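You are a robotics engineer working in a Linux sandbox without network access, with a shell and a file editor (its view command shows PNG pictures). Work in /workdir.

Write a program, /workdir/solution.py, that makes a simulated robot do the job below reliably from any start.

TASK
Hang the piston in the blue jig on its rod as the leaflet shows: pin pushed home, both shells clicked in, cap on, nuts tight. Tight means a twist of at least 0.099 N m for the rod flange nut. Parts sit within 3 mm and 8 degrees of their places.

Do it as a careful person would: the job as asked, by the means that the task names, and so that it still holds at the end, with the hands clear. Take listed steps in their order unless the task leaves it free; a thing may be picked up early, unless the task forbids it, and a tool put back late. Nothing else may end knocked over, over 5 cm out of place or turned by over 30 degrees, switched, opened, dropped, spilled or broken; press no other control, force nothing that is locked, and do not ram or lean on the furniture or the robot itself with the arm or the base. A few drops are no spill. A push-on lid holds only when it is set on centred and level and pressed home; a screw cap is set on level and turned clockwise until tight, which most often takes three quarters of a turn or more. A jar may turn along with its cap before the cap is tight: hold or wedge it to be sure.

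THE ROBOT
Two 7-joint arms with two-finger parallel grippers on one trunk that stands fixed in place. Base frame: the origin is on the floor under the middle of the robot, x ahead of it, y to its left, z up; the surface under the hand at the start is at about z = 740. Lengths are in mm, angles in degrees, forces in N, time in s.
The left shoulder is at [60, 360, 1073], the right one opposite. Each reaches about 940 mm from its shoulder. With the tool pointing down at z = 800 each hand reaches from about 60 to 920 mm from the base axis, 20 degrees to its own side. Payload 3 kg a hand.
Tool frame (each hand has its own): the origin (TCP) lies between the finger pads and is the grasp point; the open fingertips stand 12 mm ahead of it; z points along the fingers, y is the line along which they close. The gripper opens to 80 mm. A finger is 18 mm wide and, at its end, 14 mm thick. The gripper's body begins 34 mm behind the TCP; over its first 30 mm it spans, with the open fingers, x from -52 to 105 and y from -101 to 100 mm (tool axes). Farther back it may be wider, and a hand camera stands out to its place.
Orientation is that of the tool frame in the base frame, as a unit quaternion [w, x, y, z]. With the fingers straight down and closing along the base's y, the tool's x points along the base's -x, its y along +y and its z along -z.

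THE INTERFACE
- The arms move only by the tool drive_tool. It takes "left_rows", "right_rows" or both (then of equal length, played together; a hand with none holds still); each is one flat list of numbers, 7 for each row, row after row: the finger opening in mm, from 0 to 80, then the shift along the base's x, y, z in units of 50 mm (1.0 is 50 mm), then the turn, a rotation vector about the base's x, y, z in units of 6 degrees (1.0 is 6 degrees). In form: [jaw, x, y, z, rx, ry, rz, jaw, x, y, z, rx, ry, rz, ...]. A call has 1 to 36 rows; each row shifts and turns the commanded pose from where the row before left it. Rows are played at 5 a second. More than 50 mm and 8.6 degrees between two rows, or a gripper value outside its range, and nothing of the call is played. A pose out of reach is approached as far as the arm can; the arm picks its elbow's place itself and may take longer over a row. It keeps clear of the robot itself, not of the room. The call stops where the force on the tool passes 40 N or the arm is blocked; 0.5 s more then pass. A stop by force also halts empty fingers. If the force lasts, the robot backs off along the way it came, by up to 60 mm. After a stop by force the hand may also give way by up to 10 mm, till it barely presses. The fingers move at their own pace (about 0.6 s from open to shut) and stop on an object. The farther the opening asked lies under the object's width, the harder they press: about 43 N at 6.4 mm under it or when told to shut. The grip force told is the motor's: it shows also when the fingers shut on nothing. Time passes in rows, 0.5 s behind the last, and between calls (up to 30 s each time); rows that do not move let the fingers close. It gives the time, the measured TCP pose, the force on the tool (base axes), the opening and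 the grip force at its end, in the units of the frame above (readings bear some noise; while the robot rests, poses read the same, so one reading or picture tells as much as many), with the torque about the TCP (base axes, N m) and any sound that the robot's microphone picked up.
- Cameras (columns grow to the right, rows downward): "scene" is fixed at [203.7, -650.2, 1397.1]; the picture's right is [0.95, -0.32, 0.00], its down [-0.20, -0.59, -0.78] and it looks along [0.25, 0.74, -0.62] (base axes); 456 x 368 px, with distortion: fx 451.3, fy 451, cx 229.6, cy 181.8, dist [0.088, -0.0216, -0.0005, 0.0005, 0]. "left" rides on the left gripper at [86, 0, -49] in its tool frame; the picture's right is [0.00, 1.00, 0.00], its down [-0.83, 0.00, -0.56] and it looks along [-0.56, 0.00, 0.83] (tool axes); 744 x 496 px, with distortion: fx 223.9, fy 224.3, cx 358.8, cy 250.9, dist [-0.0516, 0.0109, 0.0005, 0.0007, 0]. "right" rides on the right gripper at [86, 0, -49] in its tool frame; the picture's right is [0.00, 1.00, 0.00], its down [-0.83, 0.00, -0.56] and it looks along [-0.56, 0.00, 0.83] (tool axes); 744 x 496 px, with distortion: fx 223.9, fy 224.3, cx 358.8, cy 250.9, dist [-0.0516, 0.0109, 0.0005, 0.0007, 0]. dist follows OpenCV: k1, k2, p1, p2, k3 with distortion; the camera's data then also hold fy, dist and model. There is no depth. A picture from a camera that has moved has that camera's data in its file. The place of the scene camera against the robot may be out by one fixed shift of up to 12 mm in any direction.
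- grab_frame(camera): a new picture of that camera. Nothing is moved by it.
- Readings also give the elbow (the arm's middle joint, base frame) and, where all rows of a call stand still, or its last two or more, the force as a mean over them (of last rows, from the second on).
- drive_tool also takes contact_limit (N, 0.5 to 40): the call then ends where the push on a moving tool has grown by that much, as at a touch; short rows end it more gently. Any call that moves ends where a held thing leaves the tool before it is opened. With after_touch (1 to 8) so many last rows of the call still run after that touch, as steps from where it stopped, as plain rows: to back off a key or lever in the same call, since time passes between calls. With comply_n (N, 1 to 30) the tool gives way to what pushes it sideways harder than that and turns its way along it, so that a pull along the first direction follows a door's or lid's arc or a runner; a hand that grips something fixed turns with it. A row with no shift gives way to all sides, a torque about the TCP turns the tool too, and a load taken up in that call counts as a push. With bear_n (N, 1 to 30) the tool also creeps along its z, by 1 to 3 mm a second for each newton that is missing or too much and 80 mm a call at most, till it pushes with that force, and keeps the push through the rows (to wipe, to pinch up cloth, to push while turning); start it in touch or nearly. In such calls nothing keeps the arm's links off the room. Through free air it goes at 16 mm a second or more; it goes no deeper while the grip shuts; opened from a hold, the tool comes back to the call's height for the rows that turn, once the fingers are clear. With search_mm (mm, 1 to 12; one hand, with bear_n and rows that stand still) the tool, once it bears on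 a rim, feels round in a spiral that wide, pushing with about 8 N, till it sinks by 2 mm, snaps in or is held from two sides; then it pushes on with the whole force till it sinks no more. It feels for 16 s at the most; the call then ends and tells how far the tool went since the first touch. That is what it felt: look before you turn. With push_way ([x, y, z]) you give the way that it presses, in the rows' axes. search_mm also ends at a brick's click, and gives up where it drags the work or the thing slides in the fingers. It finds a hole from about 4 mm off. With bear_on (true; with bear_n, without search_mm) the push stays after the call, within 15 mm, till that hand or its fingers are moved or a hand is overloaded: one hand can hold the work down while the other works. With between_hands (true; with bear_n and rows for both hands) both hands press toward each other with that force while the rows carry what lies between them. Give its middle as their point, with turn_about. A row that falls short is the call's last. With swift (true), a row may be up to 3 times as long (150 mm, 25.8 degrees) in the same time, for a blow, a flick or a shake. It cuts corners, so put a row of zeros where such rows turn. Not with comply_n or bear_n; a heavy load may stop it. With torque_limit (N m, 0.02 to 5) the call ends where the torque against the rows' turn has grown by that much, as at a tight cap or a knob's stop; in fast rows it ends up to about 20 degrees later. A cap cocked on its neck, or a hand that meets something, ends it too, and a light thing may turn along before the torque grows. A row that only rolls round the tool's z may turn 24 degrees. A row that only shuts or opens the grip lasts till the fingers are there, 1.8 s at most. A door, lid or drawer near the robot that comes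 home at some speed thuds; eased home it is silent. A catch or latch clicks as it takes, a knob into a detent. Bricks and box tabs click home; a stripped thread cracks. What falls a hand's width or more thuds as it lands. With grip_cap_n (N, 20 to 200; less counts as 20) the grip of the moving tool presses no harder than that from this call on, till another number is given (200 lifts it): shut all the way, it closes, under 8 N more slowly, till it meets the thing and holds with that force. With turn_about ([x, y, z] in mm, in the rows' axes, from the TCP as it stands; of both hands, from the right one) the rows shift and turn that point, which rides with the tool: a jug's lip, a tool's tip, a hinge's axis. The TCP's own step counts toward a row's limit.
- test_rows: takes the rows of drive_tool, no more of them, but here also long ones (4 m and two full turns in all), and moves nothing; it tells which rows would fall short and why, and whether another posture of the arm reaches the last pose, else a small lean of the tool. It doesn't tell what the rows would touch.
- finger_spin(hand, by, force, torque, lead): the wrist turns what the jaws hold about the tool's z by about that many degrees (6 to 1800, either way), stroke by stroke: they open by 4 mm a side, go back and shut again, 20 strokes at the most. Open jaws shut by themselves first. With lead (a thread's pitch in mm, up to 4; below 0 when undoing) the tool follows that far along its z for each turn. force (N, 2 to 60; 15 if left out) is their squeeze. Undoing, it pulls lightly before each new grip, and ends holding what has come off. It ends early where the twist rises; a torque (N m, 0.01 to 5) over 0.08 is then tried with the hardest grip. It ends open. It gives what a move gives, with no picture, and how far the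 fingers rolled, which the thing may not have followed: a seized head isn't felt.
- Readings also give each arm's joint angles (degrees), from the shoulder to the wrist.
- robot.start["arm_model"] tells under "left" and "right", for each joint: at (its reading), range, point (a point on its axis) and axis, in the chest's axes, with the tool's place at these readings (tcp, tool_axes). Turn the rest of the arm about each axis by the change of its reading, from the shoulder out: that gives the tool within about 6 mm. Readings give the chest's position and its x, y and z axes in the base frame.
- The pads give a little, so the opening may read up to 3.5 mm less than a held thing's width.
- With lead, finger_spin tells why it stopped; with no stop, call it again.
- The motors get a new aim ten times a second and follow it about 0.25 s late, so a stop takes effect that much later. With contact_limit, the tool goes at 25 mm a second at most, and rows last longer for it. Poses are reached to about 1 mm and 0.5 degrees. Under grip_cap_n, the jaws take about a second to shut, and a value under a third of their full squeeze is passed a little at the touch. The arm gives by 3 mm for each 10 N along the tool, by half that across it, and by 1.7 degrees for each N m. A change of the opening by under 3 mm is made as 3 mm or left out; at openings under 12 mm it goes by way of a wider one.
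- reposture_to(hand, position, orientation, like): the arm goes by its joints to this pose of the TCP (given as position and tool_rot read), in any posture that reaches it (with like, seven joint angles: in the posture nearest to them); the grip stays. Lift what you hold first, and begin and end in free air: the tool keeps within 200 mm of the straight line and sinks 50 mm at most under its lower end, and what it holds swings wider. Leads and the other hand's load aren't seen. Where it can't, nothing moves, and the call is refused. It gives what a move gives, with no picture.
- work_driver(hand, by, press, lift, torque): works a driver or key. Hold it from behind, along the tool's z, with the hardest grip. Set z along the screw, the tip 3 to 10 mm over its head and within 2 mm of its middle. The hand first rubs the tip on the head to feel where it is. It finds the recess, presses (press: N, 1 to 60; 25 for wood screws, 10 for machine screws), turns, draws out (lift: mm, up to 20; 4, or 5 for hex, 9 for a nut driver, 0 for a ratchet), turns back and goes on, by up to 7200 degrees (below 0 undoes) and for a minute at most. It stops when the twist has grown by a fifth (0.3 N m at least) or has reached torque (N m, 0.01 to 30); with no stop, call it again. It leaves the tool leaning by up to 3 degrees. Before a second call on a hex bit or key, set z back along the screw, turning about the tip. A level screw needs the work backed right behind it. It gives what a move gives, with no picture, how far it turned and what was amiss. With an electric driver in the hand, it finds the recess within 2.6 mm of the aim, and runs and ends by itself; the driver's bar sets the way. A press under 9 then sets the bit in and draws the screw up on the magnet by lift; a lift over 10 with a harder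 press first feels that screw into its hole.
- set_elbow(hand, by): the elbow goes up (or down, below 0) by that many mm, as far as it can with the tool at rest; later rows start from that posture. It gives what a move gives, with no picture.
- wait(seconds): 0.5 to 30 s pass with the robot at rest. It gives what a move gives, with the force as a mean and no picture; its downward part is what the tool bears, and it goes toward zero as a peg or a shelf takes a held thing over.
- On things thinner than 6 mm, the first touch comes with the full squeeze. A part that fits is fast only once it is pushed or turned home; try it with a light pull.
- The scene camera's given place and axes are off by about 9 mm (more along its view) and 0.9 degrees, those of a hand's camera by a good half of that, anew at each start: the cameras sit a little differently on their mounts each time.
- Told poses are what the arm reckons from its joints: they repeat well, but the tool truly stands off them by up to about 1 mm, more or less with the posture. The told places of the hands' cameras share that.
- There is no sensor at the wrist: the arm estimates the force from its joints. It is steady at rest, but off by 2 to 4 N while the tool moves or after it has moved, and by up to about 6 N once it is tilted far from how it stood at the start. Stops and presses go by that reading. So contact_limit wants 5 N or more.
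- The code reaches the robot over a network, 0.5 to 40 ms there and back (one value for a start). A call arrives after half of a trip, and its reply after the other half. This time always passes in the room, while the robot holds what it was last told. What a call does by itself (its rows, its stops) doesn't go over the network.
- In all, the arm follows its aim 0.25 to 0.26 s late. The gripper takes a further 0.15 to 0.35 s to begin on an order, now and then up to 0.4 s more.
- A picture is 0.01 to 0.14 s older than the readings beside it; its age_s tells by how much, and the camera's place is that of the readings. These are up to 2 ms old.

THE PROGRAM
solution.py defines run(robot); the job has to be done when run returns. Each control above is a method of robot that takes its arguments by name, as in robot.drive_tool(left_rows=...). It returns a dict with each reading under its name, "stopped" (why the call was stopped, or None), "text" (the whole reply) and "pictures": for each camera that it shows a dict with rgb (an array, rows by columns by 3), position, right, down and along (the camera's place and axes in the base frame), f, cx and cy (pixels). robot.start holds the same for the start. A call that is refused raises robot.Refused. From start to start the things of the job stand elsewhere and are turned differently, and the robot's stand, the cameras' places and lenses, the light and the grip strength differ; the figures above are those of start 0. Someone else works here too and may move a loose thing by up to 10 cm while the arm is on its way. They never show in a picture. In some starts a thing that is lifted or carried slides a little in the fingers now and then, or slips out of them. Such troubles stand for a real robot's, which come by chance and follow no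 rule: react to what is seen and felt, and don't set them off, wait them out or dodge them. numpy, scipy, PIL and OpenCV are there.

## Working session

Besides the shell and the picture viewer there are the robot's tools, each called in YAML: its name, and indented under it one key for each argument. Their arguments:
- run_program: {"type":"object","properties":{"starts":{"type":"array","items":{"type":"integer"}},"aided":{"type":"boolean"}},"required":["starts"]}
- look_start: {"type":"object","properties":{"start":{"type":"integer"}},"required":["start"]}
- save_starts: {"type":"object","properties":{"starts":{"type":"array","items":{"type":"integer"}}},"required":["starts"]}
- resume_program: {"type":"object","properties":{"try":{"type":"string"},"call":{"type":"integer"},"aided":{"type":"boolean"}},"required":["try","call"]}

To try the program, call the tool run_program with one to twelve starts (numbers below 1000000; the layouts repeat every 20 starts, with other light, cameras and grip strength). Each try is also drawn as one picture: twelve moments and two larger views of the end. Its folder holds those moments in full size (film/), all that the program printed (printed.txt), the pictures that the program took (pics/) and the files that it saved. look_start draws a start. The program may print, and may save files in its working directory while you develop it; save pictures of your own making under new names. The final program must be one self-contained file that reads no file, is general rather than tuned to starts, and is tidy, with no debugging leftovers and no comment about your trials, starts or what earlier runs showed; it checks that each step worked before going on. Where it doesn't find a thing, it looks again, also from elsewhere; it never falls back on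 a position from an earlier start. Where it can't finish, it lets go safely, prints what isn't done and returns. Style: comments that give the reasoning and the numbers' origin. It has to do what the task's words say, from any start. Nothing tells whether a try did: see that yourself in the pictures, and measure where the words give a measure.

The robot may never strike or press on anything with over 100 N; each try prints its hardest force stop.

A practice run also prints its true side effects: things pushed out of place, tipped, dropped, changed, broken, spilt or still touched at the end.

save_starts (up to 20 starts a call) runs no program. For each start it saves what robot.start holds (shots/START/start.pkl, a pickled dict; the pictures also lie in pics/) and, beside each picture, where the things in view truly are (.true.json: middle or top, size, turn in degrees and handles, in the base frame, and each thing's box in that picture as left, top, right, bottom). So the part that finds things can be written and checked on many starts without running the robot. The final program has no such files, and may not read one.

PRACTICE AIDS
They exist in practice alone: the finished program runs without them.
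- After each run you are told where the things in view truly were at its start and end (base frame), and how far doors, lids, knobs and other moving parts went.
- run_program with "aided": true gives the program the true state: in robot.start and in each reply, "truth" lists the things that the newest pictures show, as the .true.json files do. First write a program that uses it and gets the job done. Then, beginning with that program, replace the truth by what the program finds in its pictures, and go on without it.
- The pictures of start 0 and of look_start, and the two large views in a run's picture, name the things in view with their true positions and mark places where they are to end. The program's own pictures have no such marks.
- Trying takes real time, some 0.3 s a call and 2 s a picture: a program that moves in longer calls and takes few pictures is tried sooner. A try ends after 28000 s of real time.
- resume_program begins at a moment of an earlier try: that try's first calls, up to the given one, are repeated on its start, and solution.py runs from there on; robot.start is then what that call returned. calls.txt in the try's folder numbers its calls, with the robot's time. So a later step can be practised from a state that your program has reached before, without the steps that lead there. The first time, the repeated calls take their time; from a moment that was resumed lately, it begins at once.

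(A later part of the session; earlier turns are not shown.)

```bash
cd /workdir && cat src/i_*.py
```

```text
# ---------------------------------------------------------------------------------------------
# The job
# ---------------------------------------------------------------------------------------------

TRIES = 12          # for each step
PITCH = 1.25        # of the studs' M8 thread
THREAD = 7.0        # a nut slips over the stud's end till it is this far over the cap
TORQUE = 0.125      # N m: a quarter over the 0.099 asked for, as the wrist's reading is rough
BIG_END = shift(0, 0, ROD_LENGTH)
HOLLOW = 11.2       # this deep in a shell, the corners of shut fingertips are 4 mm over it
# The pin is home 2 mm inside the boss. With the jaws 28 mm open, the edge of one finger's tip fits
# into the bore. In these poses (in the piston's frame) it is still 5 mm short of home.
PUSH_OPENING, PUSH_SHORT = 28, 5
PUSHES = np.array([shift(-PIN_LENGTH / 2 - PUSH_SHORT, 0, 0) @ ry(lean) @ TIP_EDGE
                   @ shift(0, side * (PUSH_OPENING / 2 + 6.5), 0)
                   for lean in (153, 148) for side in (1, -1)])
# The holes take a miss of about 0.6 mm. They are felt for on a golden spiral, out to 3.2 mm.
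SPIRAL = np.vstack([arc(0.5 * np.sqrt(k), 137.5 * k, 0, 1) for k in range(1, 42)])


class Seat:
    """A part's place: its pose T in the frame of a host, and the way out of it from there.

    Along that way the part meets a rim at `rim` if it is off centre; it is fed in down to
    `stop`, and is in from `enough`. From the rim it is tried again at the shifts `tries`. Once
    it is let go it lies in one of the poses `lies` (from its place), most likely the first. In a
    seat that `hides` it, it is hard to see but can be felt.
    """

    def __init__(self, host, T, rim, stop, enough, way=(0, 0, 1), tries=SPIRAL,
                 lies=(np.eye(4),), hides=False):
        self.host, self.T, self.rim, self.stop, self.enough = host, T, rim, stop, enough
        self.own_way, self.free = np.array(way, float), rim + 12
        self.lies, self.hides = lies, hides
        across = np.eye(3)[self.own_way == 0]
        self.tries = np.vstack([(0, 0), *tries]) @ across

    @property
    def way(self):
        return (self.host.T @ self.T)[:3, :3] @ self.own_way

    def at(self, distance):
        return pose(self.way * distance) @ self.host.T @ self.T

    def landings(self, part):
        return [Body(part.solid, self.at(0) @ T, SEATED, self.at(0)) for T in self.lies]

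    def holds(self, part):
        if part.body is None or part.body.held:
            return False
        off = inv(self.at(0)) @ part.body.T
        out = off[:3, 3] @ self.own_way
        tilt = min(angle(off[:3, :3] @ twin[:3, :3] @ self.own_way, self.own_way)
                   for twin in part.kind.twins)
        return norm(off[:3, 3] - out * self.own_way) < 4 and out < self.enough + 2 and tilt < 15


class Job:
    def __init__(self, robot):
        self.rod, self.cap = Part("rod", ROD_KIND), Part("cap", CAP_KIND)
        self.pin = Part("pin", PIN_KIND)
        self.copper = Part("copper shell", SHELL_KIND, copper=True)
        self.silver = Part("silver shell", SHELL_KIND, copper=False)
        self.nuts = [Part("first nut", NUT_KIND), Part("second nut", NUT_KIND)]
        # Large parts are looked for first, since their edges would mislead the search for small.
        self.scene = Scene([self.rod, self.cap, self.pin, self.copper, self.silver, *self.nuts])
        self.hands = Hands(robot, self.scene)
        self.rolled = dict.fromkeys(self.nuts, 0.0)     # how far each nut has been turned
        self.steps = [
            ("find the jig and the parts", self.look_over),
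            ("move the parts that lie close to the jig", self.make_room),
            ("stand the rod in the piston", self.fit_rod),
            ("push the pin home", self.fit_pin),
            ("click the copper shell into the rod", self.fit_copper),
            ("click the silver shell into the cap", self.fit_silver),
            ("put the cap on", self.fit_cap),
            ("tighten the first nut", partial(self.fit_nut, self.nuts[0], -STUD_Y)),
            ("turn the piston square again", self.square_up),
            ("tighten the second nut", partial(self.fit_nut, self.nuts[1], STUD_Y)),
            ("turn the piston square again", self.square_up),
            ("take the hands clear", self.stand_back),
        ]

    def run(self):
        for k, (_, step) in enumerate(self.steps):
            if not self.attempt(step):
                self.attempt(self.stand_back)
                print("Not done:", "; ".join(name for name, _ in self.steps[k:-1]) or "hands clear")
                return
        print("Done: pin home, both shells clicked in, cap on, both nuts tight.")

    def attempt(self, step, tries=None):
        hands = self.hands
        hands.chosen, hands.failed = None, []
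        hands.sounds.clear()
        for _ in range(tries or TRIES):
            try:
                hands.recover()
                step()
                return True
            except Setback as setback:
                print(f"Setback: {setback}")
                if hands.chosen:
                    hands.failed.append(hands.chosen)
        return False

    # ----- what all parts have in common -----

    def route_to(self, part, seat):
        """What it costs to reach the seat with each grip and arm, and so from each way of lying."""
        kind, finals, lowest = part.kind, {}, max(seat.stop, 0)
        i = np.flatnonzero(kind.final)
        efforts = self.hands.efforts(self.hands.arms, self.scene.room(part.body),
                                     seat.at(lowest) @ kind.grips[i], kind.width[i],
                                     kind.width[i] + LET_GO, seat.way * (seat.free - lowest))
        for arm, (effort, _) in efforts.items():
            costs = np.full(len(kind.grips), np.inf)
            costs[i] = effort
            finals[arm] = kind.any_twin(costs)
        to_go, after = kind.route(np.min(list(finals.values()), 0))
        if not np.isfinite(to_go).any():
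            self.hands.failed.clear()
            raise Setback(f"there is no room to fit the {part.name}")
        return Route(to_go, finals, after, lambda T: False)

    def sight(self, host, views):
        """Fit the host anew, from the posture in which the hand will work on it."""
        loose, screens = host is self.cap.body, self.scene.bodies(host)
        if host.solid is PISTON:    # little of it shows behind the hand, so the jig has to help
            jig, bore = self.scene.fixed["jig"], (0, 0, BORE_HEIGHT)
            both = Body(JIG.joined(PISTON, bore), jig.T, (1, 1, 0.3, 0.01, 0.01, 0.3))
            host.T = pose(apply(refit(both, views, self.scene.bodies(host, jig)).T, bore), host.T)
        found = refit(host, views, screens, NUDGES[:3] * loose)
        if found.score < SURE:      # between the posts the work can turn by 5 degrees either way
            turned = refit(host, views, screens, [(0, 0, 0, 0, 0, a) for a in (5, 10)])
            if turned.score > min(found.score + 0.1, SURE):
                found = turned
        if found.score > DOUBTFUL:
            host.T = found.T
        elif loose:
            self.cap.lose()
            raise Setback("the cap is not where it was left")
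        elif found.score < DOUBTFUL / 2:
            raise Setback("the work does not stand in the jig as it did")

    def bring(self, part, seat):
        """Bring the part into its seat. Returns the arm that holds it (None if it lay there)."""
        hands = self.hands
        part.seat = seat
        if seat.holds(part):
            return None
        arm = hands.fetch(part, self.route_to(part, seat), lambda: seat.holds(part))
        if arm is None:
            return None
        twins, lowest = part.kind.twins, max(seat.stop, 0)
        option = hands.choose(f"fit the {part.name}", self.scene.room(),
                              seat.at(lowest) @ twins @ arm.grip, {arm: 0}, arm.width,
                              arm.width + LET_GO, seat.way * (seat.free - lowest))

        def tool_at(distance):
            return seat.at(distance) @ twins[option.index] @ inv(part.body.T)

        def is_in():
            return (arm.tool[:3, 3] - tool_at(0)[:3, 3]) @ seat.way < seat.enough

        views = hands.inspect(arm, tool_at(seat.free), option.posture, seat.at(seat.rim)[:3, 3])
        if not hands.check_grip(arm, views):
            raise Setback(f"the {part.name} hangs askew in the fingers")
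        self.sight(seat.host, views)
        arm.way_out = tool_at(seat.free)
        arm.glide(arm.way_out)
        for aside in seat.tries @ seat.at(0)[:3, :3].T:
            arm.creep(pose(aside) @ tool_at(seat.rim + 3))
            # The arm stops 0.25 s late: slowly over the rim, lest the part turn in the fingers.
            if not arm.creep(pose(aside) @ tool_at(max(seat.rim - 9, seat.stop)), 6, step=0.7):
                arm.creep(pose(aside) @ tool_at(seat.stop), step=2.5)
            if is_in():
                return arm
        raise Setback(f"the {part.name} would not go in")

    def place(self, part, seat):
        """Bring the part into its seat and leave it there."""
        arm = self.bring(part, seat)
        if arm:
            self.hands.let_go(arm, seat.landings(part)[0])
        return arm

    def bear_on(self, purpose, host, tools, opening, way, without=None):
        """Bring an empty hand, seeing the host on the way, to `way` off one of these tool poses.

        The poses are in the host's frame. Returns the arm, that pose in the base frame, and the
        pictures.
        """
        option = self.hands.choose(purpose, self.scene.room(without), host.T @ np.array(tools),
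                                   self.hands.either(), opening, opening, way)
        arm = option.arm
        self.hands.spread(arm, opening)
        views = self.hands.inspect(arm, pose(way) @ option.tool, option.posture, option.tool[:3, 3])
        self.sight(host, views)
        goal = host.T @ tools[option.index]
        arm.way_out = pose(way) @ goal
        arm.glide(arm.way_out)
        return arm, goal, views

    # ----- the steps -----

    def look_over(self):
        scene, hands = self.scene, self.hands
        for arm in hands.arms:
            arm.glide(raised(arm.aim, scene.floor + 70))
            arm.set_jaw(80)
            arm.mount.T = mount_from_pads(arm.look())
        for arm, y in zip(hands.arms * 2, (80, -80, 280, -280)):
            hands.travel(arm, with_camera_at((520, y, 1170), 0, 20))
            if scene.find_jig(arm.look()):
                views = hands.survey()
                if scene.calibrate(views):
                    scene.take_stock(views)
                    return
        raise Setback("the jig was not found")

    def make_room(self):
        """Move the parts that the standing rod would hem in, or that bar the way to the pin."""
        scene, hands = self.scene, self.hands
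        fixed, piston = list(scene.fixed.values()), scene.fixed["piston"]
        later = Room(scene.floor, [Body(ROD.joined(CAP, BIG_END[:3, 3]), piston.T), *fixed])

        def move(part):
            def ready(T):
                room = Room(scene.floor, [Body(part.solid, T), *fixed])
                return hands.best_grip(part, T, route, ANY_WAY, room=later) and hands.easiest(
                    room, piston.T @ PUSHES, hands.either(), PUSH_OPENING, PUSH_OPENING,
                    np.array([-35, 0, 0]))

            finals = np.where(part.kind.final, 0, np.inf)
            to_go, after = part.kind.route(finals)
            route = Route(to_go, hands.either(finals), after, None)
            hands.lay_out(part, to_go, after, ready)

        for part in scene.loose:
            if part.body and part is not self.rod:
                # A part that stays where it is gets another chance when its turn comes.
                self.attempt(partial(move, part), tries=3)

    def fit_rod(self):
        # The small end comes to stand on the piston's floor, its bore 0.5 mm under the piston's.
        piston = self.scene.fixed["piston"]
        # Between the bosses it has only 0.4 mm of play either way, so the tries lie close.
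        tries = [(side * x, 0) for x in np.arange(0.35, 4, 0.35) for side in (1, -1)]
        arm = self.place(self.rod, Seat(piston, shift(0, 0, -0.5), rim=29, stop=-4, enough=2.5,
                                        tries=tries))
        rod = Body(ROD, piston.T, (1, 1, 0.3, 0.3, 0.3, 2), piston.T, BIG_END[:3, 3])
        if arm:
            rod = refit(rod, [arm.look()], self.scene.bodies(self.rod.body))
            if rod.score < DOUBTFUL:
                self.rod.lose()
                raise Setback("the rod does not stand in the piston")
        self.scene.loose.remove(self.rod)
        self.scene.fixed["rod"] = rod

    def fit_pin(self):
        # The fingers can carry the pin to 21 mm from home, where it is well into the small end.
        piston = self.scene.fixed["piston"]
        seat = Seat(piston, np.eye(4), rim=58, stop=21, enough=25, way=(-1, 0, 0),
                    lies=[shift(-out, 0, 0) for out in (21, 28, 35, 42)])
        self.place(self.pin, seat)
        arm, goal, _ = self.bear_on("push the pin", piston, PUSHES, PUSH_OPENING, seat.way * 35,
                                    self.pin.body)
        for force in (12, 25):
            arm.creep(pose(-seat.way * (PUSH_SHORT + 6)) @ goal, force, step=2)
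            left = (arm.tool[:3, 3] - goal[:3, 3]) @ seat.way + PUSH_SHORT
            if left < 1.5:
                break
        arm.withdraw()
        if left > 2.5:
            raise Setback("the pin sticks")
        self.scene.loose.remove(self.pin)

    def press_tools(self, T):
        """Shut fingertips in a shell's hollow: upright, or tilted to pass under the studs."""
        tools = [DOWN @ shift(0, 0, -12.2)] + [
            shift(2, 0, 0) @ ry(-130) @ TIP_EDGE @ rz(camera) for camera in (0, 180)]
        return np.array([T @ shift(0, 0, -HOLLOW) @ rz(side) @ tool
                         for side in (0, 180) for tool in tools])

    def shell_seat(self, host, T, rim):
        # The shell is let go 7.3 mm high, with the fingertips 1 mm over the joint face.
        lies = [shift(x, 0, 1) @ rx(roll) for x in (0, 4, -4) for roll in (0, 22, -22, 45, -45)]
        return Seat(host, T, rim, stop=SHELL_OVERLAP + 1.8, enough=11.5, tries=circle(1.5, n=4),
                    lies=lies, hides=True)

    def clicked(self):
        return any("snap" in sound for sound in self.hands.sounds)

    def press(self, shell, seat, forces):
        arm, goal, views = self.bear_on(f"press the {shell.name}", seat.host,
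                                        self.press_tools(seat.T), 0, UP, shell.body)
        # A shell that lies rolled or askew jams. So the fingertips, spread to cover both its ends,
        # first feel whether one stands over the joint face; the pictures then tell which.
        arm.set_jaw(19)
        arm.creep(shift(0, 0, HOLLOW + 1) @ goal, 6, step=1.5)
        if arm.tool[2, 3] - goal[2, 3] > HOLLOW + 4:
            rolled = [body for body, T in zip(seat.landings(shell), seat.lies) if T[2, 2] < 1]
            screens = self.scene.bodies(shell.body)
            shell.body = max((settle(body, views, screens) for body in rolled),
                             key=lambda body: body.score)
        else:
            shell.body = seat.landings(shell)[0]
            arm.glide(shift(0, 0, HOLLOW + 6) @ goal)
            arm.set_jaw(0)
            for force in forces:
                if not self.clicked():
                    arm.creep(shift(0, 0, -22) @ goal, force, step=2)
        arm.withdraw()

    def line_up(self, shell, seat):
        """Shut the pads on the faces of the bore, which pushes back a shell that stands out."""
        tools = [seat.T @ twin @ grip.T for twin in HALF_TURN
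                 for grip in grips((0, 18, -3), "x", [180, 210, 240, 255, 270], 7, 22)]
        arm, goal, _ = self.bear_on(f"line the {shell.name} up", seat.host, tools, 54, UP,
                                    shell.body)
        if not arm.creep(goal):
            arm.set_jaw(0)
            arm.set_jaw(34)
        arm.withdraw()

    def click_in(self, shell, seat):
        if not self.clicked():
            self.place(shell, seat)
            self.press(shell, seat, (12, 22, 30))
        if not self.clicked():
            self.line_up(shell, seat)
            self.press(shell, seat, (12, 24, 30, 36))
        if not self.clicked():
            if seat.holds(shell):
                shell.lose()
            raise Setback(f"the {shell.name} did not click")
        self.scene.loose.remove(shell)

    def fit_copper(self):
        rod = self.scene.fixed["rod"]
        self.click_in(self.copper, self.shell_seat(rod, BIG_END, rim=STUD_LENGTH + 10))
        rod.solid = rod.solid.joined(SHELL, BIG_END[:3, 3])

    def fit_silver(self):
        cap, hands = self.cap, self.hands

        def ready(T):
            """The cap lies bore up on the bench, with room to lay the shell in and to press it."""
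            if T[2, 2] > -0.995 or T[2, 3] > self.scene.floor + CAP_HEIGHT + 2:
                return False
            room = self.scene.room(cap.body, self.silver.body)
            laying = shift(0, 0, SHELL_OVERLAP + 2) @ T @ rx(180) @ SHELL_KIND.grips[:4]
            options = [hands.easiest(room, tools, hands.either(), 0, 30)
                       for tools in (laying, self.press_tools(T @ rx(180)))]
            return all(option and option.cost < 4.5 for option in options)

        hands.lay_out(cap, *CAP_KIND.route(np.inf, home=BORE_UP), ready)
        self.click_in(self.silver, self.shell_seat(cap.body, rx(180), rim=SADDLE))
        cap.solid = cap.body.solid = CAP.joined(shell_solid(-1))

    def fit_cap(self):
        rod = self.scene.fixed["rod"]
        self.place(self.cap, Seat(rod, BIG_END, rim=STUD_LENGTH, stop=-4, enough=2.5))
        self.scene.loose.remove(self.cap)
        rod.solid = rod.solid.joined(self.cap.solid, BIG_END[:3, 3])

    def fit_nut(self, nut, y):
        rod = self.scene.fixed["rod"]
        T = BIG_END @ shift(0, y, CAP_HEIGHT)
        seat = Seat(rod, T, rim=STUD_LENGTH - CAP_HEIGHT, stop=3, enough=8.8,
                    lies=[shift(0, 0, z) for z in (THREAD, THREAD / 2, 0)], hides=True)
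        tools = T @ NUT_KIND.grips[NUT_KIND.final]

        def height():
            """The tool's height over its last place: 1 mm more, to keep the tips off the cap."""
            return shift(0, 0, max(THREAD - self.rolled[nut] * PITCH / 360, 1))

        arm = self.bring(nut, seat)
        if arm:
            self.rolled[nut], nut.body, arm.part = 0.0, seat.landings(nut)[0], None
        else:
            arm, goal, _ = self.bear_on("turn the nut", rod, height() @ tools, 24, UP / 2, nut.body)
            arm.creep(goal)
        # The tool does not follow the thread well by itself, so it is set lower between turns.
        for _ in range(8):
            stopped = arm.call("finger_spin", hand=arm.side, by=600, torque=TORQUE, lead=PITCH)
            self.rolled[nut] += arm.readings.pop("fingers rolled", 0)
            arm.aim, arm.jaw = arm.tool, arm.width
            gone = arm.width < 18       # the jaws end 8 mm wider than what they held
            if stopped or gone:
                break
            arm.creep(shift(0, 0, (rod.T @ height() @ tools[0] - arm.aim)[2, 3]) @ arm.aim)
        arm.set_jaw(24)
        arm.way_out = pose(UP) @ arm.aim
        arm.withdraw()
        if gone or not stopped:
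            nut.lose()
        # A twist that rises before four fifths of the thread are run down is not the seat's.
        run_down = self.rolled[nut] * PITCH / 360 >= 0.8 * THREAD
        if gone or "torque asked for" not in stopped or not run_down:
            raise Setback(f"the {nut.name} is not tight ({stopped[:80]})")
        self.scene.loose.remove(nut)
        rod.solid = rod.solid.joined(NUT, T[:3, 3])

    def square_up(self):
        """Tightening turns the work till the rod meets the posts. Flat pads turn it back."""
        rod, jig = self.scene.fixed["rod"], self.scene.fixed["jig"]
        tools = [BIG_END @ shift(0, 0, CAP_HEIGHT + 3) @ rz(side) @ DOWN for side in (90, -90)]
        arm, goal, _ = self.bear_on("turn the piston back", rod, tools, 40, UP)
        back = rz(-turn_of(inv(jig.T) @ rod.T)[2])
        goal = pose(goal[:3, 3], back @ goal)
        if arm.creep(goal):
            raise Setback("the fingers met the cap")
        arm.set_jaw(0)
        arm.set_jaw(40)
        arm.withdraw()
        rod.T = rod.T @ back

    def stand_back(self):
        for arm in self.hands.arms:
            self.hands.park(arm)


def run(robot):
    Job(robot).run()
```

```bash
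cd /workdir && sed -n 278,316p src/h_*.py; cat src/c_*.py src/g_*.py
```

```text
                views.append(arm.look())
        return views

    def look_around(self, point):
        """Pictures of a place from three sides, as near as there is room for."""
        views = []
        for heading in (0, 75, -75):
            tools, costs = [], []
            # A far place can only be seen from a hand that leans out, and so at a slant.
            for off, tilt, distance in product((0, -25, 25), (25, 5, -8, -25), (190, 250, 320)):
                aimed = with_camera_at(point, heading + off, tilt)
                along = aimed[:3, :3] @ (-0.56, 0, 0.83)
                tools.append(pose(-distance * along) @ aimed)
                costs.append(distance / 60 + abs(off) / 30 + max(-tilt, 0) / 8)
            option = self.easiest(self.scene.room(), np.array(tools), self.either(costs), 80, 80)
            if option:
                self.spread(option.arm, 80)
                self.travel(option.arm, option.tool, option.posture)
                views.append(option.arm.look())
        return views

    def find(self, part):
        """Look for a lost part: in its seat, where it was lost, and all over the work place.

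        From afar a small part shows faintly and other things may pass for it. So the likeliest
        places are seen from near, till one find is sure; else the best of them is taken.
        """
        scene, finds = self.scene, {0.0: None}

        def look(point, half, guess=None):
            if max(finds) < SURE:
                views, part.body = self.look_around(point), guess
                if merit := scene.locate(part, views, point, (half, half)):
                    finds[merit] = part.body
                part.body = None

        if part.lost_over_seat:
            look(np.r_[part.last[:2], part.seat.at(0)[2, 3]], 150)
        if part.last is not None:

# ---------------------------------------------------------------------------------------------
# Arm kinematics, from the arm model that the robot gives at the start
# ---------------------------------------------------------------------------------------------

UTMOST = 1.5        # at a greater strain the joints leave no room to work
STRETCHED = 27.0    # the elbow's angle at which, by its offsets, the arm is at its longest


class Chain:
    """Forward and inverse kinematics of one arm, for many postures at once."""

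    def __init__(self, model, chest):
        self.at = np.array(model["at"], float)
        self.lo, self.hi = np.array(model["range"], float).T
        self.lo[3] = STRETCHED      # past that the arm gets shorter again, and cannot come back
        self.points = apply(chest, model["point"])
        self.axes = unit(np.array(model["axis"], float)) @ chest[:3, :3].T
        self.tool = chest @ pose(model["tcp"], squared(np.array(model["tool_axes"]).T))
        self.cross = np.cross(np.eye(3), self.axes[:, None])

    def forward(self, q):
        """Tool poses, and each joint's point and axis, for postures q (n x 7)."""
        a = np.radians(q - self.at)[:, :, None, None]
        turns = np.eye(3) + np.sin(a) * self.cross + (1 - np.cos(a)) * (self.cross @ self.cross)
        R, p = np.tile(np.eye(3), (len(q), 1, 1)), np.zeros((len(q), 3))
        points, axes = np.empty((2, len(q), 7, 3))
        for j in range(7):
            points[:, j], axes[:, j] = R @ self.points[j] + p, R @ self.axes[j]
            R = R @ turns[:, j]
            p = points[:, j] - R @ self.points[j]
        T = np.tile(np.eye(4), (len(q), 1, 1))
        T[:, :3, :3], T[:, :3, 3] = R @ self.tool[:3, :3], R @ self.tool[:3, 3] + p
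        return T, points, axes

    def strain(self, q):
        """How awkward postures are, and its slope: joints near their ends, a straight wrist."""
        u = (2 * q - self.lo - self.hi) / (self.hi - self.lo)
        straight = np.exp(-(q[:, 5] / 20) ** 2)
        cost = (u ** 8).sum(1) * 2 + 0.4 * (u[:, [0, 2, 4]] ** 2).sum(1) + straight
        slope = 16 * u ** 7
        slope[:, [0, 2, 4]] += 0.8 * u[:, [0, 2, 4]]
        slope *= 2 / (self.hi - self.lo)
        slope[:, 5] -= straight * q[:, 5] / 200
        return cost, slope

    def inverse(self, goals, q, rounds=45, ease=True, joints=7):
        """Postures for the tool poses, from the seeds q, and which of them get there.

        With `ease` the elbow drifts to where the strain is least. Only the first `joints` move.
        """
        q = np.array(q, float)
        for k in range(rounds + 1):
            T, points, axes = self.forward(q)
            spin = Rotation.from_matrix(goals[:, :3, :3] @ T[:, :3, :3].transpose(0, 2, 1))
            # 300 mm of shift weigh as much as one radian: about the length of a link.
            miss = np.c_[(goals[:, :3, 3] - T[:, :3, 3]) / 300, spin.as_rotvec()]
            if k == rounds:
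                return q, norm(miss) < 0.004
            Jt = np.concatenate([np.cross(axes, T[:, None, :3, 3] - points) / 300, axes], 2)
            Jt[:, joints:] = 0
            J = Jt.transpose(0, 2, 1)
            free = np.zeros_like(q)
            if ease and k < rounds - 6:
                free = np.clip(-25 * self.strain(q)[1], -0.15, 0.15)
            rest = miss[..., None] - J @ free[..., None]
            step = (Jt @ np.linalg.solve(J @ Jt + 0.002 * np.eye(6), rest))[..., 0] + free
            step /= np.maximum(1, np.abs(step).max(1, keepdims=True) / 0.4)
            q = np.clip(q + np.degrees(step), self.lo + 5, self.hi - 5)

    def reach(self, goals):
        """The easiest posture for each tool pose, and its strain (inf where none gets there)."""
        # The elbow upright or swung either way, and the last joint in either half of its range.
        seeds = np.array([[j1, 10, j3, 120, j5, 50, j7] for j7 in (-130, 30)
                          for j1, j3, j5 in ((15, 0, 0), (50, -40, 50), (10, 30, -80))], float)
        q, there = self.inverse(np.repeat(goals, len(seeds), 0), np.tile(seeds, (len(goals), 1)))
        cost = self.strain(q)[0]
        cost[~there | (cost > UTMOST)] = np.inf
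        best = np.arange(len(goals)) * len(seeds) + cost.reshape(-1, len(seeds)).argmin(1)
        return q[best], cost[best]

    def course(self, q0, q1, halvings=3):
        """Postures from q0 to q1 with the TCP on a straight line.

        They lie so close that the TCP strays by under 15 mm on the joints' way between them.
        """
        q = np.linspace(q0, q1, 3)
        first, middle, last = self.forward(q)[0]
        halfway = pose((first + last)[:3, 3] / 2, middle)
        if not halvings or gap(middle, halfway)[0] < 15 and np.abs(q1 - q0).max() < 80:
            return [q0, q1]
        on_line, there = self.inverse(halfway[None], q[1:2], 20, ease=False)
        mid = on_line[0] if there[0] else q[1]
        return self.course(q0, mid, halvings - 1)[:-1] + self.course(mid, q1, halvings - 1)

    def balls(self, q):
        """Centres and radii of balls that cover the forearm and the wrist."""
        T, points, axes = self.forward(q)
        elbow, wrist, tcp, back = points[:, 3], points[:, 4], T[:, :3, 3], -T[:, :3, 2]
        centres = [wrist + s * (elbow - wrist) for s in (0, 0.2, 0.4, 0.7, 1)]
        # The forearm holds the wrist by a plate, on the side that faces the other arm at the start.
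        centres += [centre - 72 * np.sign(self.points[0, 1]) * axes[:, 5] for centre in centres[:2]]
        centres += [tcp + d * back for d in (130, 170, 210, 250)]
        return np.stack(centres, 1), np.array([55, 55, 60, 65, 75, 56, 50] + [50] * 4)


# ---------------------------------------------------------------------------------------------
# Room for the hand
# ---------------------------------------------------------------------------------------------

# The half of the hand at y >= 0 as boxes in the tool frame: a finger in three pieces (y from its
# pad), the gripper's body, the box on its back and the camera on its stalk.
HAND_LO = np.array([[-9, 0, -6], [-9.5, 6, -15], [-10.5, 9, -34],
                    [-25, 0, -135], [-52, 0, -95], [25, 0, -90]])
HAND_HI = np.array([[9, 14.4, 12.2], [9.5, 21, -6], [10.5, 26, -15],
                    [25, 104, -34], [-25, 18, -42], [107, 25, -35]])
IS_FINGER = np.array([1, 1, 1, 0, 0, 0])
SPARE = 4.5 * (1 - IS_FINGER)       # the body is measured less well than the fingers
FAR = 40.0                          # clearances are not told apart beyond this


def hand_boxes(count, shut, opened):
    """The hand's boxes with the fingers anywhere between two openings, for `count` poses."""
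    lo, hi = (np.tile(corner, (count, 1, 1)) for corner in (HAND_LO, HAND_HI))
    lo[..., 1] += np.outer(np.broadcast_to(shut, count) / 2, IS_FINGER)
    hi[..., 1] += np.outer(np.broadcast_to(opened, count) / 2, IS_FINGER)
    return lo, hi


def hand_height(tools, opened):
    """The z of the hand's lowest point at each tool pose."""
    lo, hi = hand_boxes(len(tools), 0, opened)
    up = tools[:, None, 2, :3].copy()
    up[..., 1] = -np.abs(up[..., 1])
    return (tools[:, None, 2, 3] + np.minimum(up * lo, up * hi).sum(2) - SPARE).min(1)


class Room:
    """What is in the way at one moment: a cloud of points, and all that is under a floor."""

    def __init__(self, floor, bodies):
        self.floor = floor
        self.points = np.vstack([apply(b.T, b.solid.skin) for b in bodies] + [[0, 0, -1000]])
        self.tree = cKDTree(self.points)

    def for_hand(self, tools, shut, opened, swept=0.0):
        """The hand's distance from the points at each pose, and over `swept` mm back along z."""
        lo, hi = hand_boxes(len(tools), shut, opened)
        lo[..., 2] -= swept
        clear = np.full(len(tools), FAR)
        for i, tool in enumerate(tools):
            centre = apply(tool, (0, 0, -70 - swept / 2))
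            near = self.tree.query_ball_point(centre, 125 + FAR + swept / 2)
            if near:
                P = (self.points[near] - tool[:3, 3]) @ tool[:3, :3]
                P[:, 1] = np.abs(P[:, 1])
                out = np.maximum(np.maximum(lo[i, :, None] - P, P - hi[i, :, None]), 0)
                clear[i] = min(FAR, (np.sqrt((out * out).sum(2).min(1)) - SPARE).min())
        return clear

    def for_balls(self, centres, radii=0.0):
        """Clearance of each set of balls (or points) from the points and the floor."""
        distance = self.tree.query(centres, distance_upper_bound=FAR + np.max(radii))[0]
        return np.minimum((np.minimum(distance, centres[..., 2] - self.floor) - radii).min(-1), FAR)


# ---------------------------------------------------------------------------------------------
# One arm
# ---------------------------------------------------------------------------------------------

TOUCH = 8.0     # a touch: the force reading wanders by up to 6 N when the tool is tilted


class Arm:
    """Moves in absolute poses. `aim` follows the commanded pose, from which rows are counted."""

    def __init__(self, robot, side, readings, sounds):
        self.robot, self.side, self.readings, self.sounds = robot, side, readings, sounds
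        self.sign = 1 if side == "left" else -1
        chest = pose(readings["chest position"], squared(np.array(readings["chest axes"]).T))
        self.chain = Chain(readings["arm_model"][side], chest)
        self.mount = Body(None, np.eye(4), (6, 6, 6, 0.7, 0.7, 0.7))
        self.tool_in_camera = inv(told_camera(readings["pictures"][side])) @ self.tool
        self.aim, self.jaw, self.parked = self.tool, 80.0, False
        self.part, self.grip, self.held_width = None, None, 0.0
        self.way_out = None     # a free pose, while the hand is in among things

    @property
    def tool(self):
        w, *xyz = self.readings[self.side + "_tool_rot"]
        R = Rotation.from_quat([*xyz, w]).as_matrix()
        return pose(self.readings[self.side + "_position"], R)

    @property
    def joints(self):
        return np.array(self.readings[self.side + "_joint angles"], float)

    @property
    def width(self):
        return float(self.readings[self.side + "_width"])

    def call(self, control, **arguments):
        """Run one of the robot's controls, and return why it stopped ("" if it did not)."""
        try:
            reply = getattr(self.robot, control)(**arguments)
        except self.robot.Refused as refusal:
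            return f"refused: {refusal}"
        self.readings.update(reply)
        self.sounds.append(str(reply.get("heard", "")))
        stopped = reply["stopped"] or ""
        if self.part and ("left the tool" in stopped or self.width < self.held_width / 2):
            part, self.part, self.aim = self.part, None, self.tool
            part.lose(self.tool)
            raise Setback(f"the {part.name} slipped out of the fingers")
        return stopped

    def drive(self, row, count=1, **options):
        rows = [float(x) for x in (self.jaw, *row)] * count
        return self.call("drive_tool", **{self.side + "_rows": rows}, **options)

    def look(self):
        picture = self.robot.grab_frame(camera=self.side)["pictures"][self.side]
        # The arm may still creep a little after a move; the picture's own data are the newest.
        return View(picture, told_camera(picture) @ self.tool_in_camera, self.width, self.mount)

    def set_jaw(self, opening):
        self.jaw = float(np.clip(opening, 0, 80))
        if abs(self.width - self.jaw) > 1.5 and self.drive(np.zeros(6)):
            self.aim = self.tool    # a stop by force halts the fingers too, short of their grip
            self.drive(np.zeros(6))

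    def line(self, goal, step, **options):
        """Rows along the straight way to the goal; 8 degrees a row is just under the limit."""
        start = self.aim
        d, w = goal[:3, 3] - start[:3, 3], turn_of(goal @ inv(start))
        count = int(np.ceil(max(norm(d) / step, norm(w) / 8, 1)))
        self.aim = goal
        for done in range(0, count, 36):
            stopped = self.drive(np.r_[d / 50, w / 6] / count, min(36, count - done), **options)
            if "as much as was asked" in stopped:
                # After a touch the commanded pose lies on the line, as far along as the tool.
                share = np.clip((self.tool[:3, 3] - start[:3, 3]) @ d / (d @ d + 1e-6), 0, 1)
                self.aim = pose(start[:3, 3] + share * d, turn(share * w) @ start[:3, :3])
                return True
            if stopped:
                self.aim = self.tool
                if "contact_limit" in options and "passed its limit" in stopped:
                    return True
                raise Setback(f"the {self.side} arm was stopped ({stopped[:80]})")
        return False

    def glide(self, goal):
        """Straight through free air. The arm lands within 1 mm; a wider miss is made good once."""
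        for limit in (1.6, 4.0):
            self.line(goal, 25 if self.part else 40)
            if np.max(gap(self.tool, goal)) < limit:
                return
            self.aim = self.tool
        raise Setback(f"the {self.side} arm fell short")

    def creep(self, goal, force=TOUCH, step=4.0):
        """Slowly toward the goal; tell whether a touch of that force ended the move."""
        return self.line(goal, step, contact_limit=force)

    def swing(self, goal, posture):
        """By the joints; tell whether the robot found a way."""
        x, y, z, w = Rotation.from_matrix(goal[:3, :3]).as_quat().tolist()
        stopped = self.call("reposture_to", hand=self.side, position=goal[:3, 3].tolist(),
                            orientation=[w, x, y, z], like=posture.tolist())
        there = not stopped and np.max(gap(self.tool, goal)) < 5
        self.aim = goal if there else self.tool
        return there

    def withdraw(self):
        if self.way_out is not None:
            goal, self.way_out = self.way_out, None
            self.glide(goal)

    def clearance(self, room, tools):
        """The least room that the hand and what it holds have at any of these poses."""
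        least = min(room.for_hand(tools, self.width, self.width).min(),
                    hand_height(tools, self.width).min() - room.floor)
        if self.part:
            skin = apply(self.part.body.T, self.part.solid.skin[::3])
            least = min(least, room.for_balls(apply_all(tools, skin)).min())
        return least
```

```bash
cd /workdir && cat src/d_*.py
```

```text
# ---------------------------------------------------------------------------------------------
# Pictures, and fitting the solids' edges to them
# ---------------------------------------------------------------------------------------------


class Body:
    """A pose to be fitted, with the solid that shows it.

    The prior says how far it is expected from where it starts: three shifts and three turns in
    the axes `frame`, about the point `pivot` of the solid. With no prior it stays as it is.
    A held body's pose is in the tool's frame.
    """

    def __init__(self, solid, T, prior=None, frame=np.eye(3), pivot=(0, 0, 0), held=False):
        self.solid, self.T, self.home, self.held = solid, T.copy(), T.copy(), held
        self.prior = None if prior is None else np.array(prior, float)
        self.frame, self.pivot = frame[:3, :3], np.array(pivot, float)
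        self.score = 0.0

    def placed(self, view):
        return view.tool @ self.T if self.held else self.T

    def again(self, nudge=np.zeros(6)):
        """A copy to be fitted anew from where this one has got to, or from a step beside."""
        body = Body(self.solid, self.T, self.prior, self.frame, self.pivot, self.held)
        body.step(np.asarray(nudge, float))
        body.home = body.T
        return body

    def offset(self):
        moved = apply(self.T, self.pivot) - apply(self.home, self.pivot)
        return np.r_[moved @ self.frame, turn_of(self.T @ inv(self.home)) @ self.frame]

    def step(self, d):
        centre = apply(self.T, self.pivot)
        change = pose(centre + self.frame @ d[:3], turn(self.frame @ d[3:])) @ pose(-centre)
        self.T = change @ self.T


def doubled(v):
    """Flat vectors at twice their angle, and with their length squared."""
    x, y = v[..., 0], v[..., 1]
    return np.stack([x * x - y * y, 2 * x * y], -1)


def told_camera(picture):
    axes = np.array([picture[k] for k in ("right", "down", "along")], float).T
    return pose(picture["position"], squared(axes))


class View:
    """One picture of a hand camera. The mount (a Body) holds that camera's error."""

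    def __init__(self, picture, tool, opening, mount):
        self.told, self.tool, self.opening, self.mount = told_camera(picture), tool, opening, mount
        self.focal = np.array([picture["f"], picture.get("fy", picture["f"])])
        self.middle = np.array([picture["cx"], picture["cy"]])
        self.dist = np.array(picture.get("dist", np.zeros(5)), float)
        rgb = picture["rgb"].astype(np.float32)
        # A common brightness, so that one scale of edge strength serves every exposure.
        self.rgb = cv2.GaussianBlur(rgb * (125 / max(np.percentile(rgb, 75), 30)), (0, 0), 0.6)
        self.size = np.array(rgb.shape[1::-1])
        self.hand = Body(hand_solid(opening), np.eye(4), held=True)
        # Each pixel's edge as a vector at twice its angle: the two sides of a thin wall add up,
        # and speckles cancel. Its length goes from 0 for grain (slope 1) to 1 (slope over 10).
        slopes = [cv2.Sobel(self.rgb, cv2.CV_32F, *d, scale=1 / 8) for d in ((1, 0), (0, 1))]
        edges = doubled(np.stack(slopes, -1)).sum(2)
        self.edges = edges / (norm(edges) + 25)[..., None]

    @property
    def camera(self):
        return self.told @ self.mount.T

    def adrift(self, body, spread):
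        """This view with a mount of its own, which may shift by `spread` across the body's ray.

        Along the ray it may shift by 2% more: blur makes things look larger or smaller by that.
        """
        ray = apply(inv(self.told) @ body.placed(self), body.solid.middle)
        across = unit(np.cross((0, 1, 0), ray))
        view, prior = copy(self), (spread, spread, spread + 0.02 * norm(ray), 0.01, 0.01, 0.01)
        view.mount = Body(None, self.mount.T, prior,
                          np.c_[across, np.cross(unit(ray), across), unit(ray)])
        return view

    def pixels(self, X):
        """Where points in the camera's frame appear."""
        z = np.maximum(X[..., 2], 1e-3)
        x, y = np.clip(X[..., 0] / z, -3, 3), np.clip(X[..., 1] / z, -3, 3)
        k1, k2, p1, p2, k3 = self.dist
        r = x * x + y * y
        g = 1 + r * (k1 + r * (k2 + r * k3))
        bent = np.stack([x * g + 2 * p1 * x * y + p2 * (r + 2 * x * x),
                         y * g + p1 * (r + 2 * y * y) + 2 * p2 * x * y], -1)
        return bent * self.focal + self.middle

    def project(self, P):
        return self.pixels(apply(inv(self.camera), P))

    def inside(self, uv, margin=5):
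        return ((uv > margin) & (uv < self.size - 1 - margin)).all(-1)

    def sample(self, uv, image=None):
        u, v = (np.atleast_2d(uv[..., k]).astype(np.float32) for k in (0, 1))
        return cv2.remap(self.rgb if image is None else image, u, v, cv2.INTER_LINEAR)

    def shows(self, P, screens):
        """Which of the points (base frame) are in the picture and behind none of the screens."""
        keep = self.inside(self.project(P))
        for screen in screens:
            i, back = np.flatnonzero(keep), inv(screen.placed(self))
            keep[i] = ~screen.solid.hides(apply(back, P[i]), apply(back, self.camera[:3, 3]))
        return keep

    def uncovered(self, screens):
        """A mask that is 0 where the picture shows the hand or one of the screens, else 1."""
        mask = np.ones(self.rgb.shape[:2], np.uint8)
        share = np.arange(4)[:, None] / 4      # the lens bends long edges, so they are cut up
        for screen in (*screens, self.hand):
            to_camera = inv(self.camera) @ screen.placed(self)
            for faces in (f for p in screen.solid.prisms if not p.floor for f in p.faces()):
                X = apply(to_camera, faces)
                X = X[X[..., 2].min(1) > 5, :, None]
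                for face in self.pixels(X + share * (np.roll(X, -1, 1) - X)):
                    cv2.fillPoly(mask, [face.reshape(-1, 2).round().astype(np.int32)], 0)
        return cv2.erode(mask, np.ones((5, 5), np.uint8), borderValue=0).astype(np.float32)

    def edge_near(self, uv, normal, reach):
        """Offset along the normal and strength of the likeliest edge within reach pixels."""
        at = np.arange(-reach - 1, reach + 1.01, 0.5)
        line = uv[:, None] + at[:, None] * normal[:, None]
        aside = (normal[:, ::-1] * (1, -1))[:, None]
        profile = sum(self.sample(line + k * aside) for k in (-1, 0, 1)) / 3
        slope = norm(profile[:, 2:] - profile[:, :-2])
        left, mid, right = slope[:, :-2], slope[:, 1:-1], slope[:, 2:]
        merit = ((mid > left) & (mid >= right)) * np.sqrt(mid) * np.exp(-(at[2:-2] / reach) ** 2)
        best = np.arange(len(uv)), merit.argmax(1)
        a, b, c = left[best], mid[best], right[best]
        offset = at[2:-2][best[1]] + 0.25 * (a - c) / np.minimum(a - 2 * b + c, -1e-6)
        return np.clip(offset, -reach, reach), b * (merit[best] > 0)


def edge_points(body, view, others, spacing=1.8):
    """Points of the body's edges that the view should show: own place, pixel and normal there."""
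    T, solid = body.placed(view), body.solid
    eye = apply(inv(T), view.camera[:3, 3])
    P, along = solid.outline(eye, spacing * norm(eye - solid.middle) / view.focal[0])
    screens = [b for b in others if b is not body] + [view.hand] * bool(solid.prisms)
    keep = view.shows(apply(T, P), screens)
    P, along = P[keep], along[keep]
    uv = view.project(apply(T, P))
    return P, uv, unit(view.project(apply(T, P + 0.1 * along)) - uv)[:, ::-1] * (1, -1)


def match_edges(body, view, others, reach):
    """Edge points of the body, the picture's edges nearest to them, normals and weights."""
    P, uv, normal = edge_points(body, view, others)
    if len(P) < 3:
        return None
    offset, strength = view.edge_near(uv, normal, reach)
    found = uv + normal * offset[:, None]
    parallel = np.clip((unit(view.sample(found, view.edges)[0]) * doubled(normal)).sum(1), 0, 1)
    # Grain gives slopes of about 2 a pixel; from 14 on an edge counts in full.
    return P, found, normal, np.clip((strength - 2.5) / 11.5, 0, 1) * np.sqrt(parallel)


def agreement(body, views, screens, masks=None):
    """How well the pictures show the body's edges: 0.4 to 0.7 if it is there, else under 0.4.

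    Edges that cross the body's own count against it. Where a mask is 0 nothing counts for it.
    """
    total, count = 0.0, 20      # a handful of points may lie on edges by chance
    for k, view in enumerate(views):
        _, uv, normal = edge_points(body, view, screens)
        if len(uv):
            along = (view.sample(uv, view.edges)[0] * doubled(normal)).sum(1)
            total += along @ view.sample(uv, masks[k])[0] if masks else along.sum()
            count += len(uv)
    return float(total / count)


def weakest_side(body, views, screens):
    """The agreement of the edges that run in the worst direction: 0.15 to 0.6 if it is there.

    A long straight line, such as the bench's edge, can bear out one side of any outline.
    """
    total, count = 0.0, 1
    for view in views:
        _, uv, normal = edge_points(body, view, screens)
        if len(uv):
            along = (view.sample(uv, view.edges)[0] * doubled(normal)).sum(1)
            weights = ((1 + doubled(normal) @ circle(1, n=24).T) / 2) ** 2
            total += len(uv) * (along @ weights / (weights.sum(0) + 3)).min()
            count += len(uv)
    return total / count


def fit(bodies, views, reaches=(5, 3, 2, 1.5), screens=(), mounts=(), masks=None):
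    """Move the bodies (and camera mounts) till their edges lie on the pictures' edges.

    Leaves each body's agreement with the pictures in its score. Returns the first body.
    """
    free = [b for b in (*bodies, *mounts) if b.prior is not None]
    slot = {id(b): slice(6 * k, 6 * k + 6) for k, b in enumerate(free)}
    for reach in reaches:
        matches = [(b, v, m) for b in bodies for v in views
                   for m in [match_edges(b, v, (*bodies, *screens), reach)] if m]
        for _ in range(3):
            H, g = np.zeros((6 * len(free),) * 2), np.zeros(6 * len(free))
            for b, v, (P, uv, normal, weight) in matches:
                T, camera = b.placed(v), v.camera
                W = apply(T, P)
                X = apply(inv(camera), W)
                now = v.pixels(X)
                miss = ((now - uv) * normal).sum(1)
                slope = np.stack([((v.pixels(X + d) - now) * normal).sum(1)
                                  for d in np.eye(3) * 0.05], 1) / 0.05
                J = np.zeros((len(P), len(g)))
                if id(b) in slot:
                    world = slope @ camera[:3, :3].T
                    axes = v.tool[:3, :3] @ b.frame if b.held else b.frame
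                    lever = np.radians(np.cross(W - apply(T, b.pivot), world))
                    J[:, slot[id(b)]] = np.c_[world @ axes, lever @ axes]
                if id(v.mount) in slot:
                    axes = v.mount.T[:3, :3].T @ v.mount.frame
                    lever = np.radians(np.cross(X, slope))
                    J[:, slot[id(v.mount)]] = -np.c_[slope @ axes, lever @ axes]
                # Neighbouring points err together, so each counts as if good to 3 pixels only.
                w = weight / 9 / (1 + (miss / (0.3 * reach)) ** 2)
                H += (J.T * w) @ J
                g += J.T @ (w * miss)
            for b in free:
                s = slot[id(b)]
                H[s, s] += np.diag(b.prior ** -2)
                g[s] += b.offset() / b.prior ** 2
            change = np.linalg.solve(H, -g)
            for b in free:
                b.step(change[slot[id(b)]])
    for b in bodies:
        b.score = agreement(b, views, (*bodies, *screens), masks)
    return bodies[0]


def settle(body, views, screens, masks=None, reaches=(4, 2.5, 1.5)):
    """Fit one body. Of a few near pictures the last counts most: the hand goes on from there."""
    if len(views) > 3:
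        return fit([body], views, reaches, screens, masks=masks)
    views = [view.adrift(body, 0.4 if view is views[-1] else 0.9) for view in views]
    return fit([body], views, reaches, screens, [view.mount for view in views], masks)


def refit(body, views, screens, nudges=(), masks=None, rounds=1):
    """Fit the body anew, also nudged off its pose either way, for so many rounds at most.

    A nudged fit wins only if it is clearly better.
    """
    best = settle(body.again(), views, screens, masks)
    for _ in range(rounds):
        nudged = [body.again(sign * np.array(nudge)) for nudge in nudges for sign in (1, -1)]
        others = [settle(other, views, screens, masks, (6, 4, 2.5, 1.5)) for other in nudged]
        body = max([best, *others], key=lambda b: b.score + 0.03 * (b is best))
        if body is best:
            break
        best = body
    return best


def hemisphere(count):
    """Evenly spread directions with z >= 0 (a golden spiral)."""
    z, a = (np.arange(count) + 0.5) / count, np.arange(count) * 2.39996
    return np.c_[np.sqrt(1 - z * z) * np.cos(a), np.sqrt(1 - z * z) * np.sin(a), z]


class Search:
    """Looks for one solid in a patch of the room (centre, half sizes in x and y).

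    The pictures' edges are carried into grids at several heights over the bench, or over the
    `ground` with what lies flat on it. An edge that truly lies at a grid's height falls on the
    same cells from all sides, so the solid is found by sliding its edge points over these grids.
    """

    # Edge directions are rounded to these: level ones every 15 degrees, and sloping ones.
    DIRECTIONS = np.vstack([np.c_[arc(1, 0, 165, 12), np.zeros(12)], hemisphere(36)[8:]])
    UNIT = 100      # the grids are large, so they hold small whole numbers

    def __init__(self, solid, views, masks, centre, half, cell, ground=None):
        self.solid, self.views, self.cell, self.layers, self.tensors = solid, views, cell, {}, {}
        self.shape = (2 * np.array(half) / cell).astype(int) + 1
        # The solid's middle lies in the patch; its edges may stand out of it by this many cells.
        self.margin = int(solid.radius / cell) + 2
        size = self.shape + 2 * self.margin
        self.grid = np.stack([*(np.indices(size) - self.margin) * cell, np.zeros(size)], -1)
        self.grid += np.asarray(centre, float) - (*half, 0)
        if ground:
            self.grid[..., 2] = ground(self.grid.reshape(-1, 3)).reshape(size)
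        self.images = []
        for view, clear in zip(views, masks):
            # Edges are widened to half a cell, or they would fall between the cells.
            blur = 0.45 * cell * view.focal[0] / norm(view.camera[:3, 3] - centre)
            edges = cv2.GaussianBlur(view.edges * clear[..., None], (0, 0), blur)
            self.images.append(np.dstack([edges, clear]))

    def tensor(self, level):
        """Q for each cell, such that d Q d says how well an edge along d is seen there."""
        if level not in self.tensors:
            total, count = 0, 0
            for view, image in zip(self.views, self.images):
                X = apply(inv(view.camera) @ shift(0, 0, level * self.cell), self.grid)
                X = X.astype(np.float32)
                c, s, clear = np.moveaxis(view.sample(view.pixels(X), image), -1, 0)
                x, y = (X[..., k] / np.maximum(X[..., 2], 1) for k in (0, 1))
                # Near pictures count more: they show finer detail.
                weight = (X[..., 2] > 20) / (1 + (X * X).sum(-1) / 350 ** 2)
                c, s = (k * weight / np.sqrt(1 + x * x + y * y) for k in (c, s))
                xz, yz, zz = c * x + s * y, s * x - c * y, c * (y * y - x * x) - 2 * s * x * y
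                R = view.camera[:3, :3].astype(np.float32)
                total += np.stack([-c, -s, xz, -s, c, yz, xz, yz, zz], -1) @ np.kron(R, R).T
                count += weight * clear
            # A place that hardly any picture shows gets little evidence.
            mean = total / (count + 0.1 * len(self.views))[..., None]
            self.tensors[level] = np.clip(mean * self.UNIT, -127, 127).round().astype(np.int8)
        return self.tensors[level]

    def layer(self, level, k):
        if (level, k) not in self.layers:
            d = self.DIRECTIONS[k].astype(np.float32)
            seen = self.tensor(level) @ np.outer(d, d).ravel()
            self.layers[level, k] = seen.round().astype(np.int16)
        return self.layers[level, k]

    def places(self, rest, yaws, count=3, lifts=(0,), points=70):
        """The best (strength, pose) with the solid lying as in `rest`, or `lifts` cells higher."""
        rest = shift(*-apply(rest, self.solid.middle)[:2], 0) @ rest
        # The template holds what is seen from above and from four sides, 30 degrees off.
        eyes = apply(inv(rest), np.vstack([[0, 0, 400], np.c_[circle(200, n=4), [350] * 4]]))
        step = sum(len(self.solid.outline(eye, 1.0)[0]) for eye in eyes) / points
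        P, along = map(np.vstack, zip(*[self.solid.outline(eye, step, (k + 0.5) / 5)
                                        for k, eye in enumerate(eyes)]))
        best, which = np.zeros((2, *self.shape), np.int16)
        poses, (w, h) = [], self.shape
        for yaw in yaws:
            T = rz(yaw) @ rest
            cells = np.round(apply(T, P) / self.cell).astype(int) + (self.margin, self.margin, 0)
            kinds = np.abs(along @ T[:3, :3].T @ self.DIRECTIONS.T).argmax(1)
            for lift in lifts:
                score = np.zeros(self.shape, np.int16)
                for (i, j, level), k in zip(cells.tolist(), kinds.tolist()):
                    score += self.layer(level + lift, k)[i:i + w, j:j + h]
                np.putmask(which, score > best, len(poses))
                np.maximum(best, score, out=best)
                poses.append(shift(0, 0, lift * self.cell) @ T)
        peaks = np.argwhere(best == ndimage.maximum_filter(best, 7))
        peaks = peaks[np.argsort(-best[tuple(peaks.T)])[:count]]
        patch = self.grid[self.margin:, self.margin:]
        return [(best[i, j] / self.UNIT / len(P), pose(patch[i, j]) @ poses[which[i, j]])
                for i, j in peaks]


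def varied(strengths, points, count, handicap):
    """Which finds to follow up: the strongest, with a handicap for each one taken close by."""
    for _ in range(min(count, len(points))):
        k = strengths.argmax()
        strengths = strengths - handicap * (norm(points - points[k]) < 15)
        strengths[k] = -np.inf
        yield k


def mount_from_pads(view):
    """The camera's shift on its mount (up to 20 mm) under which the finger pads lie on edges."""
    to_camera = inv(view.told) @ view.tool
    P, along = pad_solid(view.opening).outline(inv(to_camera)[:3, 3], 2.0)
    X = apply(to_camera, P)
    wanted = -doubled(unit(view.pixels(apply(to_camera, P + 0.1 * along)) - view.pixels(X)))
    edges = cv2.GaussianBlur(view.edges, (0, 0), 0.8)
    across = np.arange(-16, 17)
    shifts = np.stack(np.meshgrid(across, across, np.arange(-20, 21, 1.5)), -1).reshape(-1, 3)
    merit = (view.sample(view.pixels(X - shifts[:, None]), edges) * wanted).sum((1, 2))
    return pose(shifts[merit.argmax()])


def warmth(shell, views, screens):
    """How much redder than blue a shell's faces look: copper 0.25 to 0.4, silver under 0.1."""
    wall = np.vstack([arc(r, -160, -20, 9) for r in (SADDLE, LINING)])
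    P = apply(shell.T, np.c_[np.zeros(len(wall)), wall])
    seen = [v.sample(v.project(P))[0][v.shows(P, [shell, v.hand, *screens])] for v in views]
    rgb = np.vstack(seen)
    return float(np.median((rgb[:, 0] - rgb[:, 2]) / (rgb.sum(1) + 20))) if len(rgb) else 0.0


def six_sidedness(nut, view, screens):
    """How far the edges round a standing nut's top keep to six directions.

    Seen from above, its hexagon gives 0.35 to 0.75 and its round flange under 0.1.
    """
    flat = np.moveaxis(np.mgrid[-9:9.1:0.25, -9:9.1:0.25], 0, -1)
    P = np.dstack([flat, np.full(flat.shape[:2], NUT_HEIGHT / 2)]) + apply(nut.T, NUT.middle)
    dx, dy = np.gradient(view.sample(view.project(P)).sum(-1))
    ring = (norm(flat) > 5.8) & (norm(flat) < 7.7)
    slopes = (dx + 1j * dy)[ring][view.shows(P[ring], [view.hand, *screens])]
    weight = np.abs(slopes) ** 2
    return np.abs(weight @ np.exp(6j * np.angle(slopes))) / weight.sum() if weight.any() else None
```

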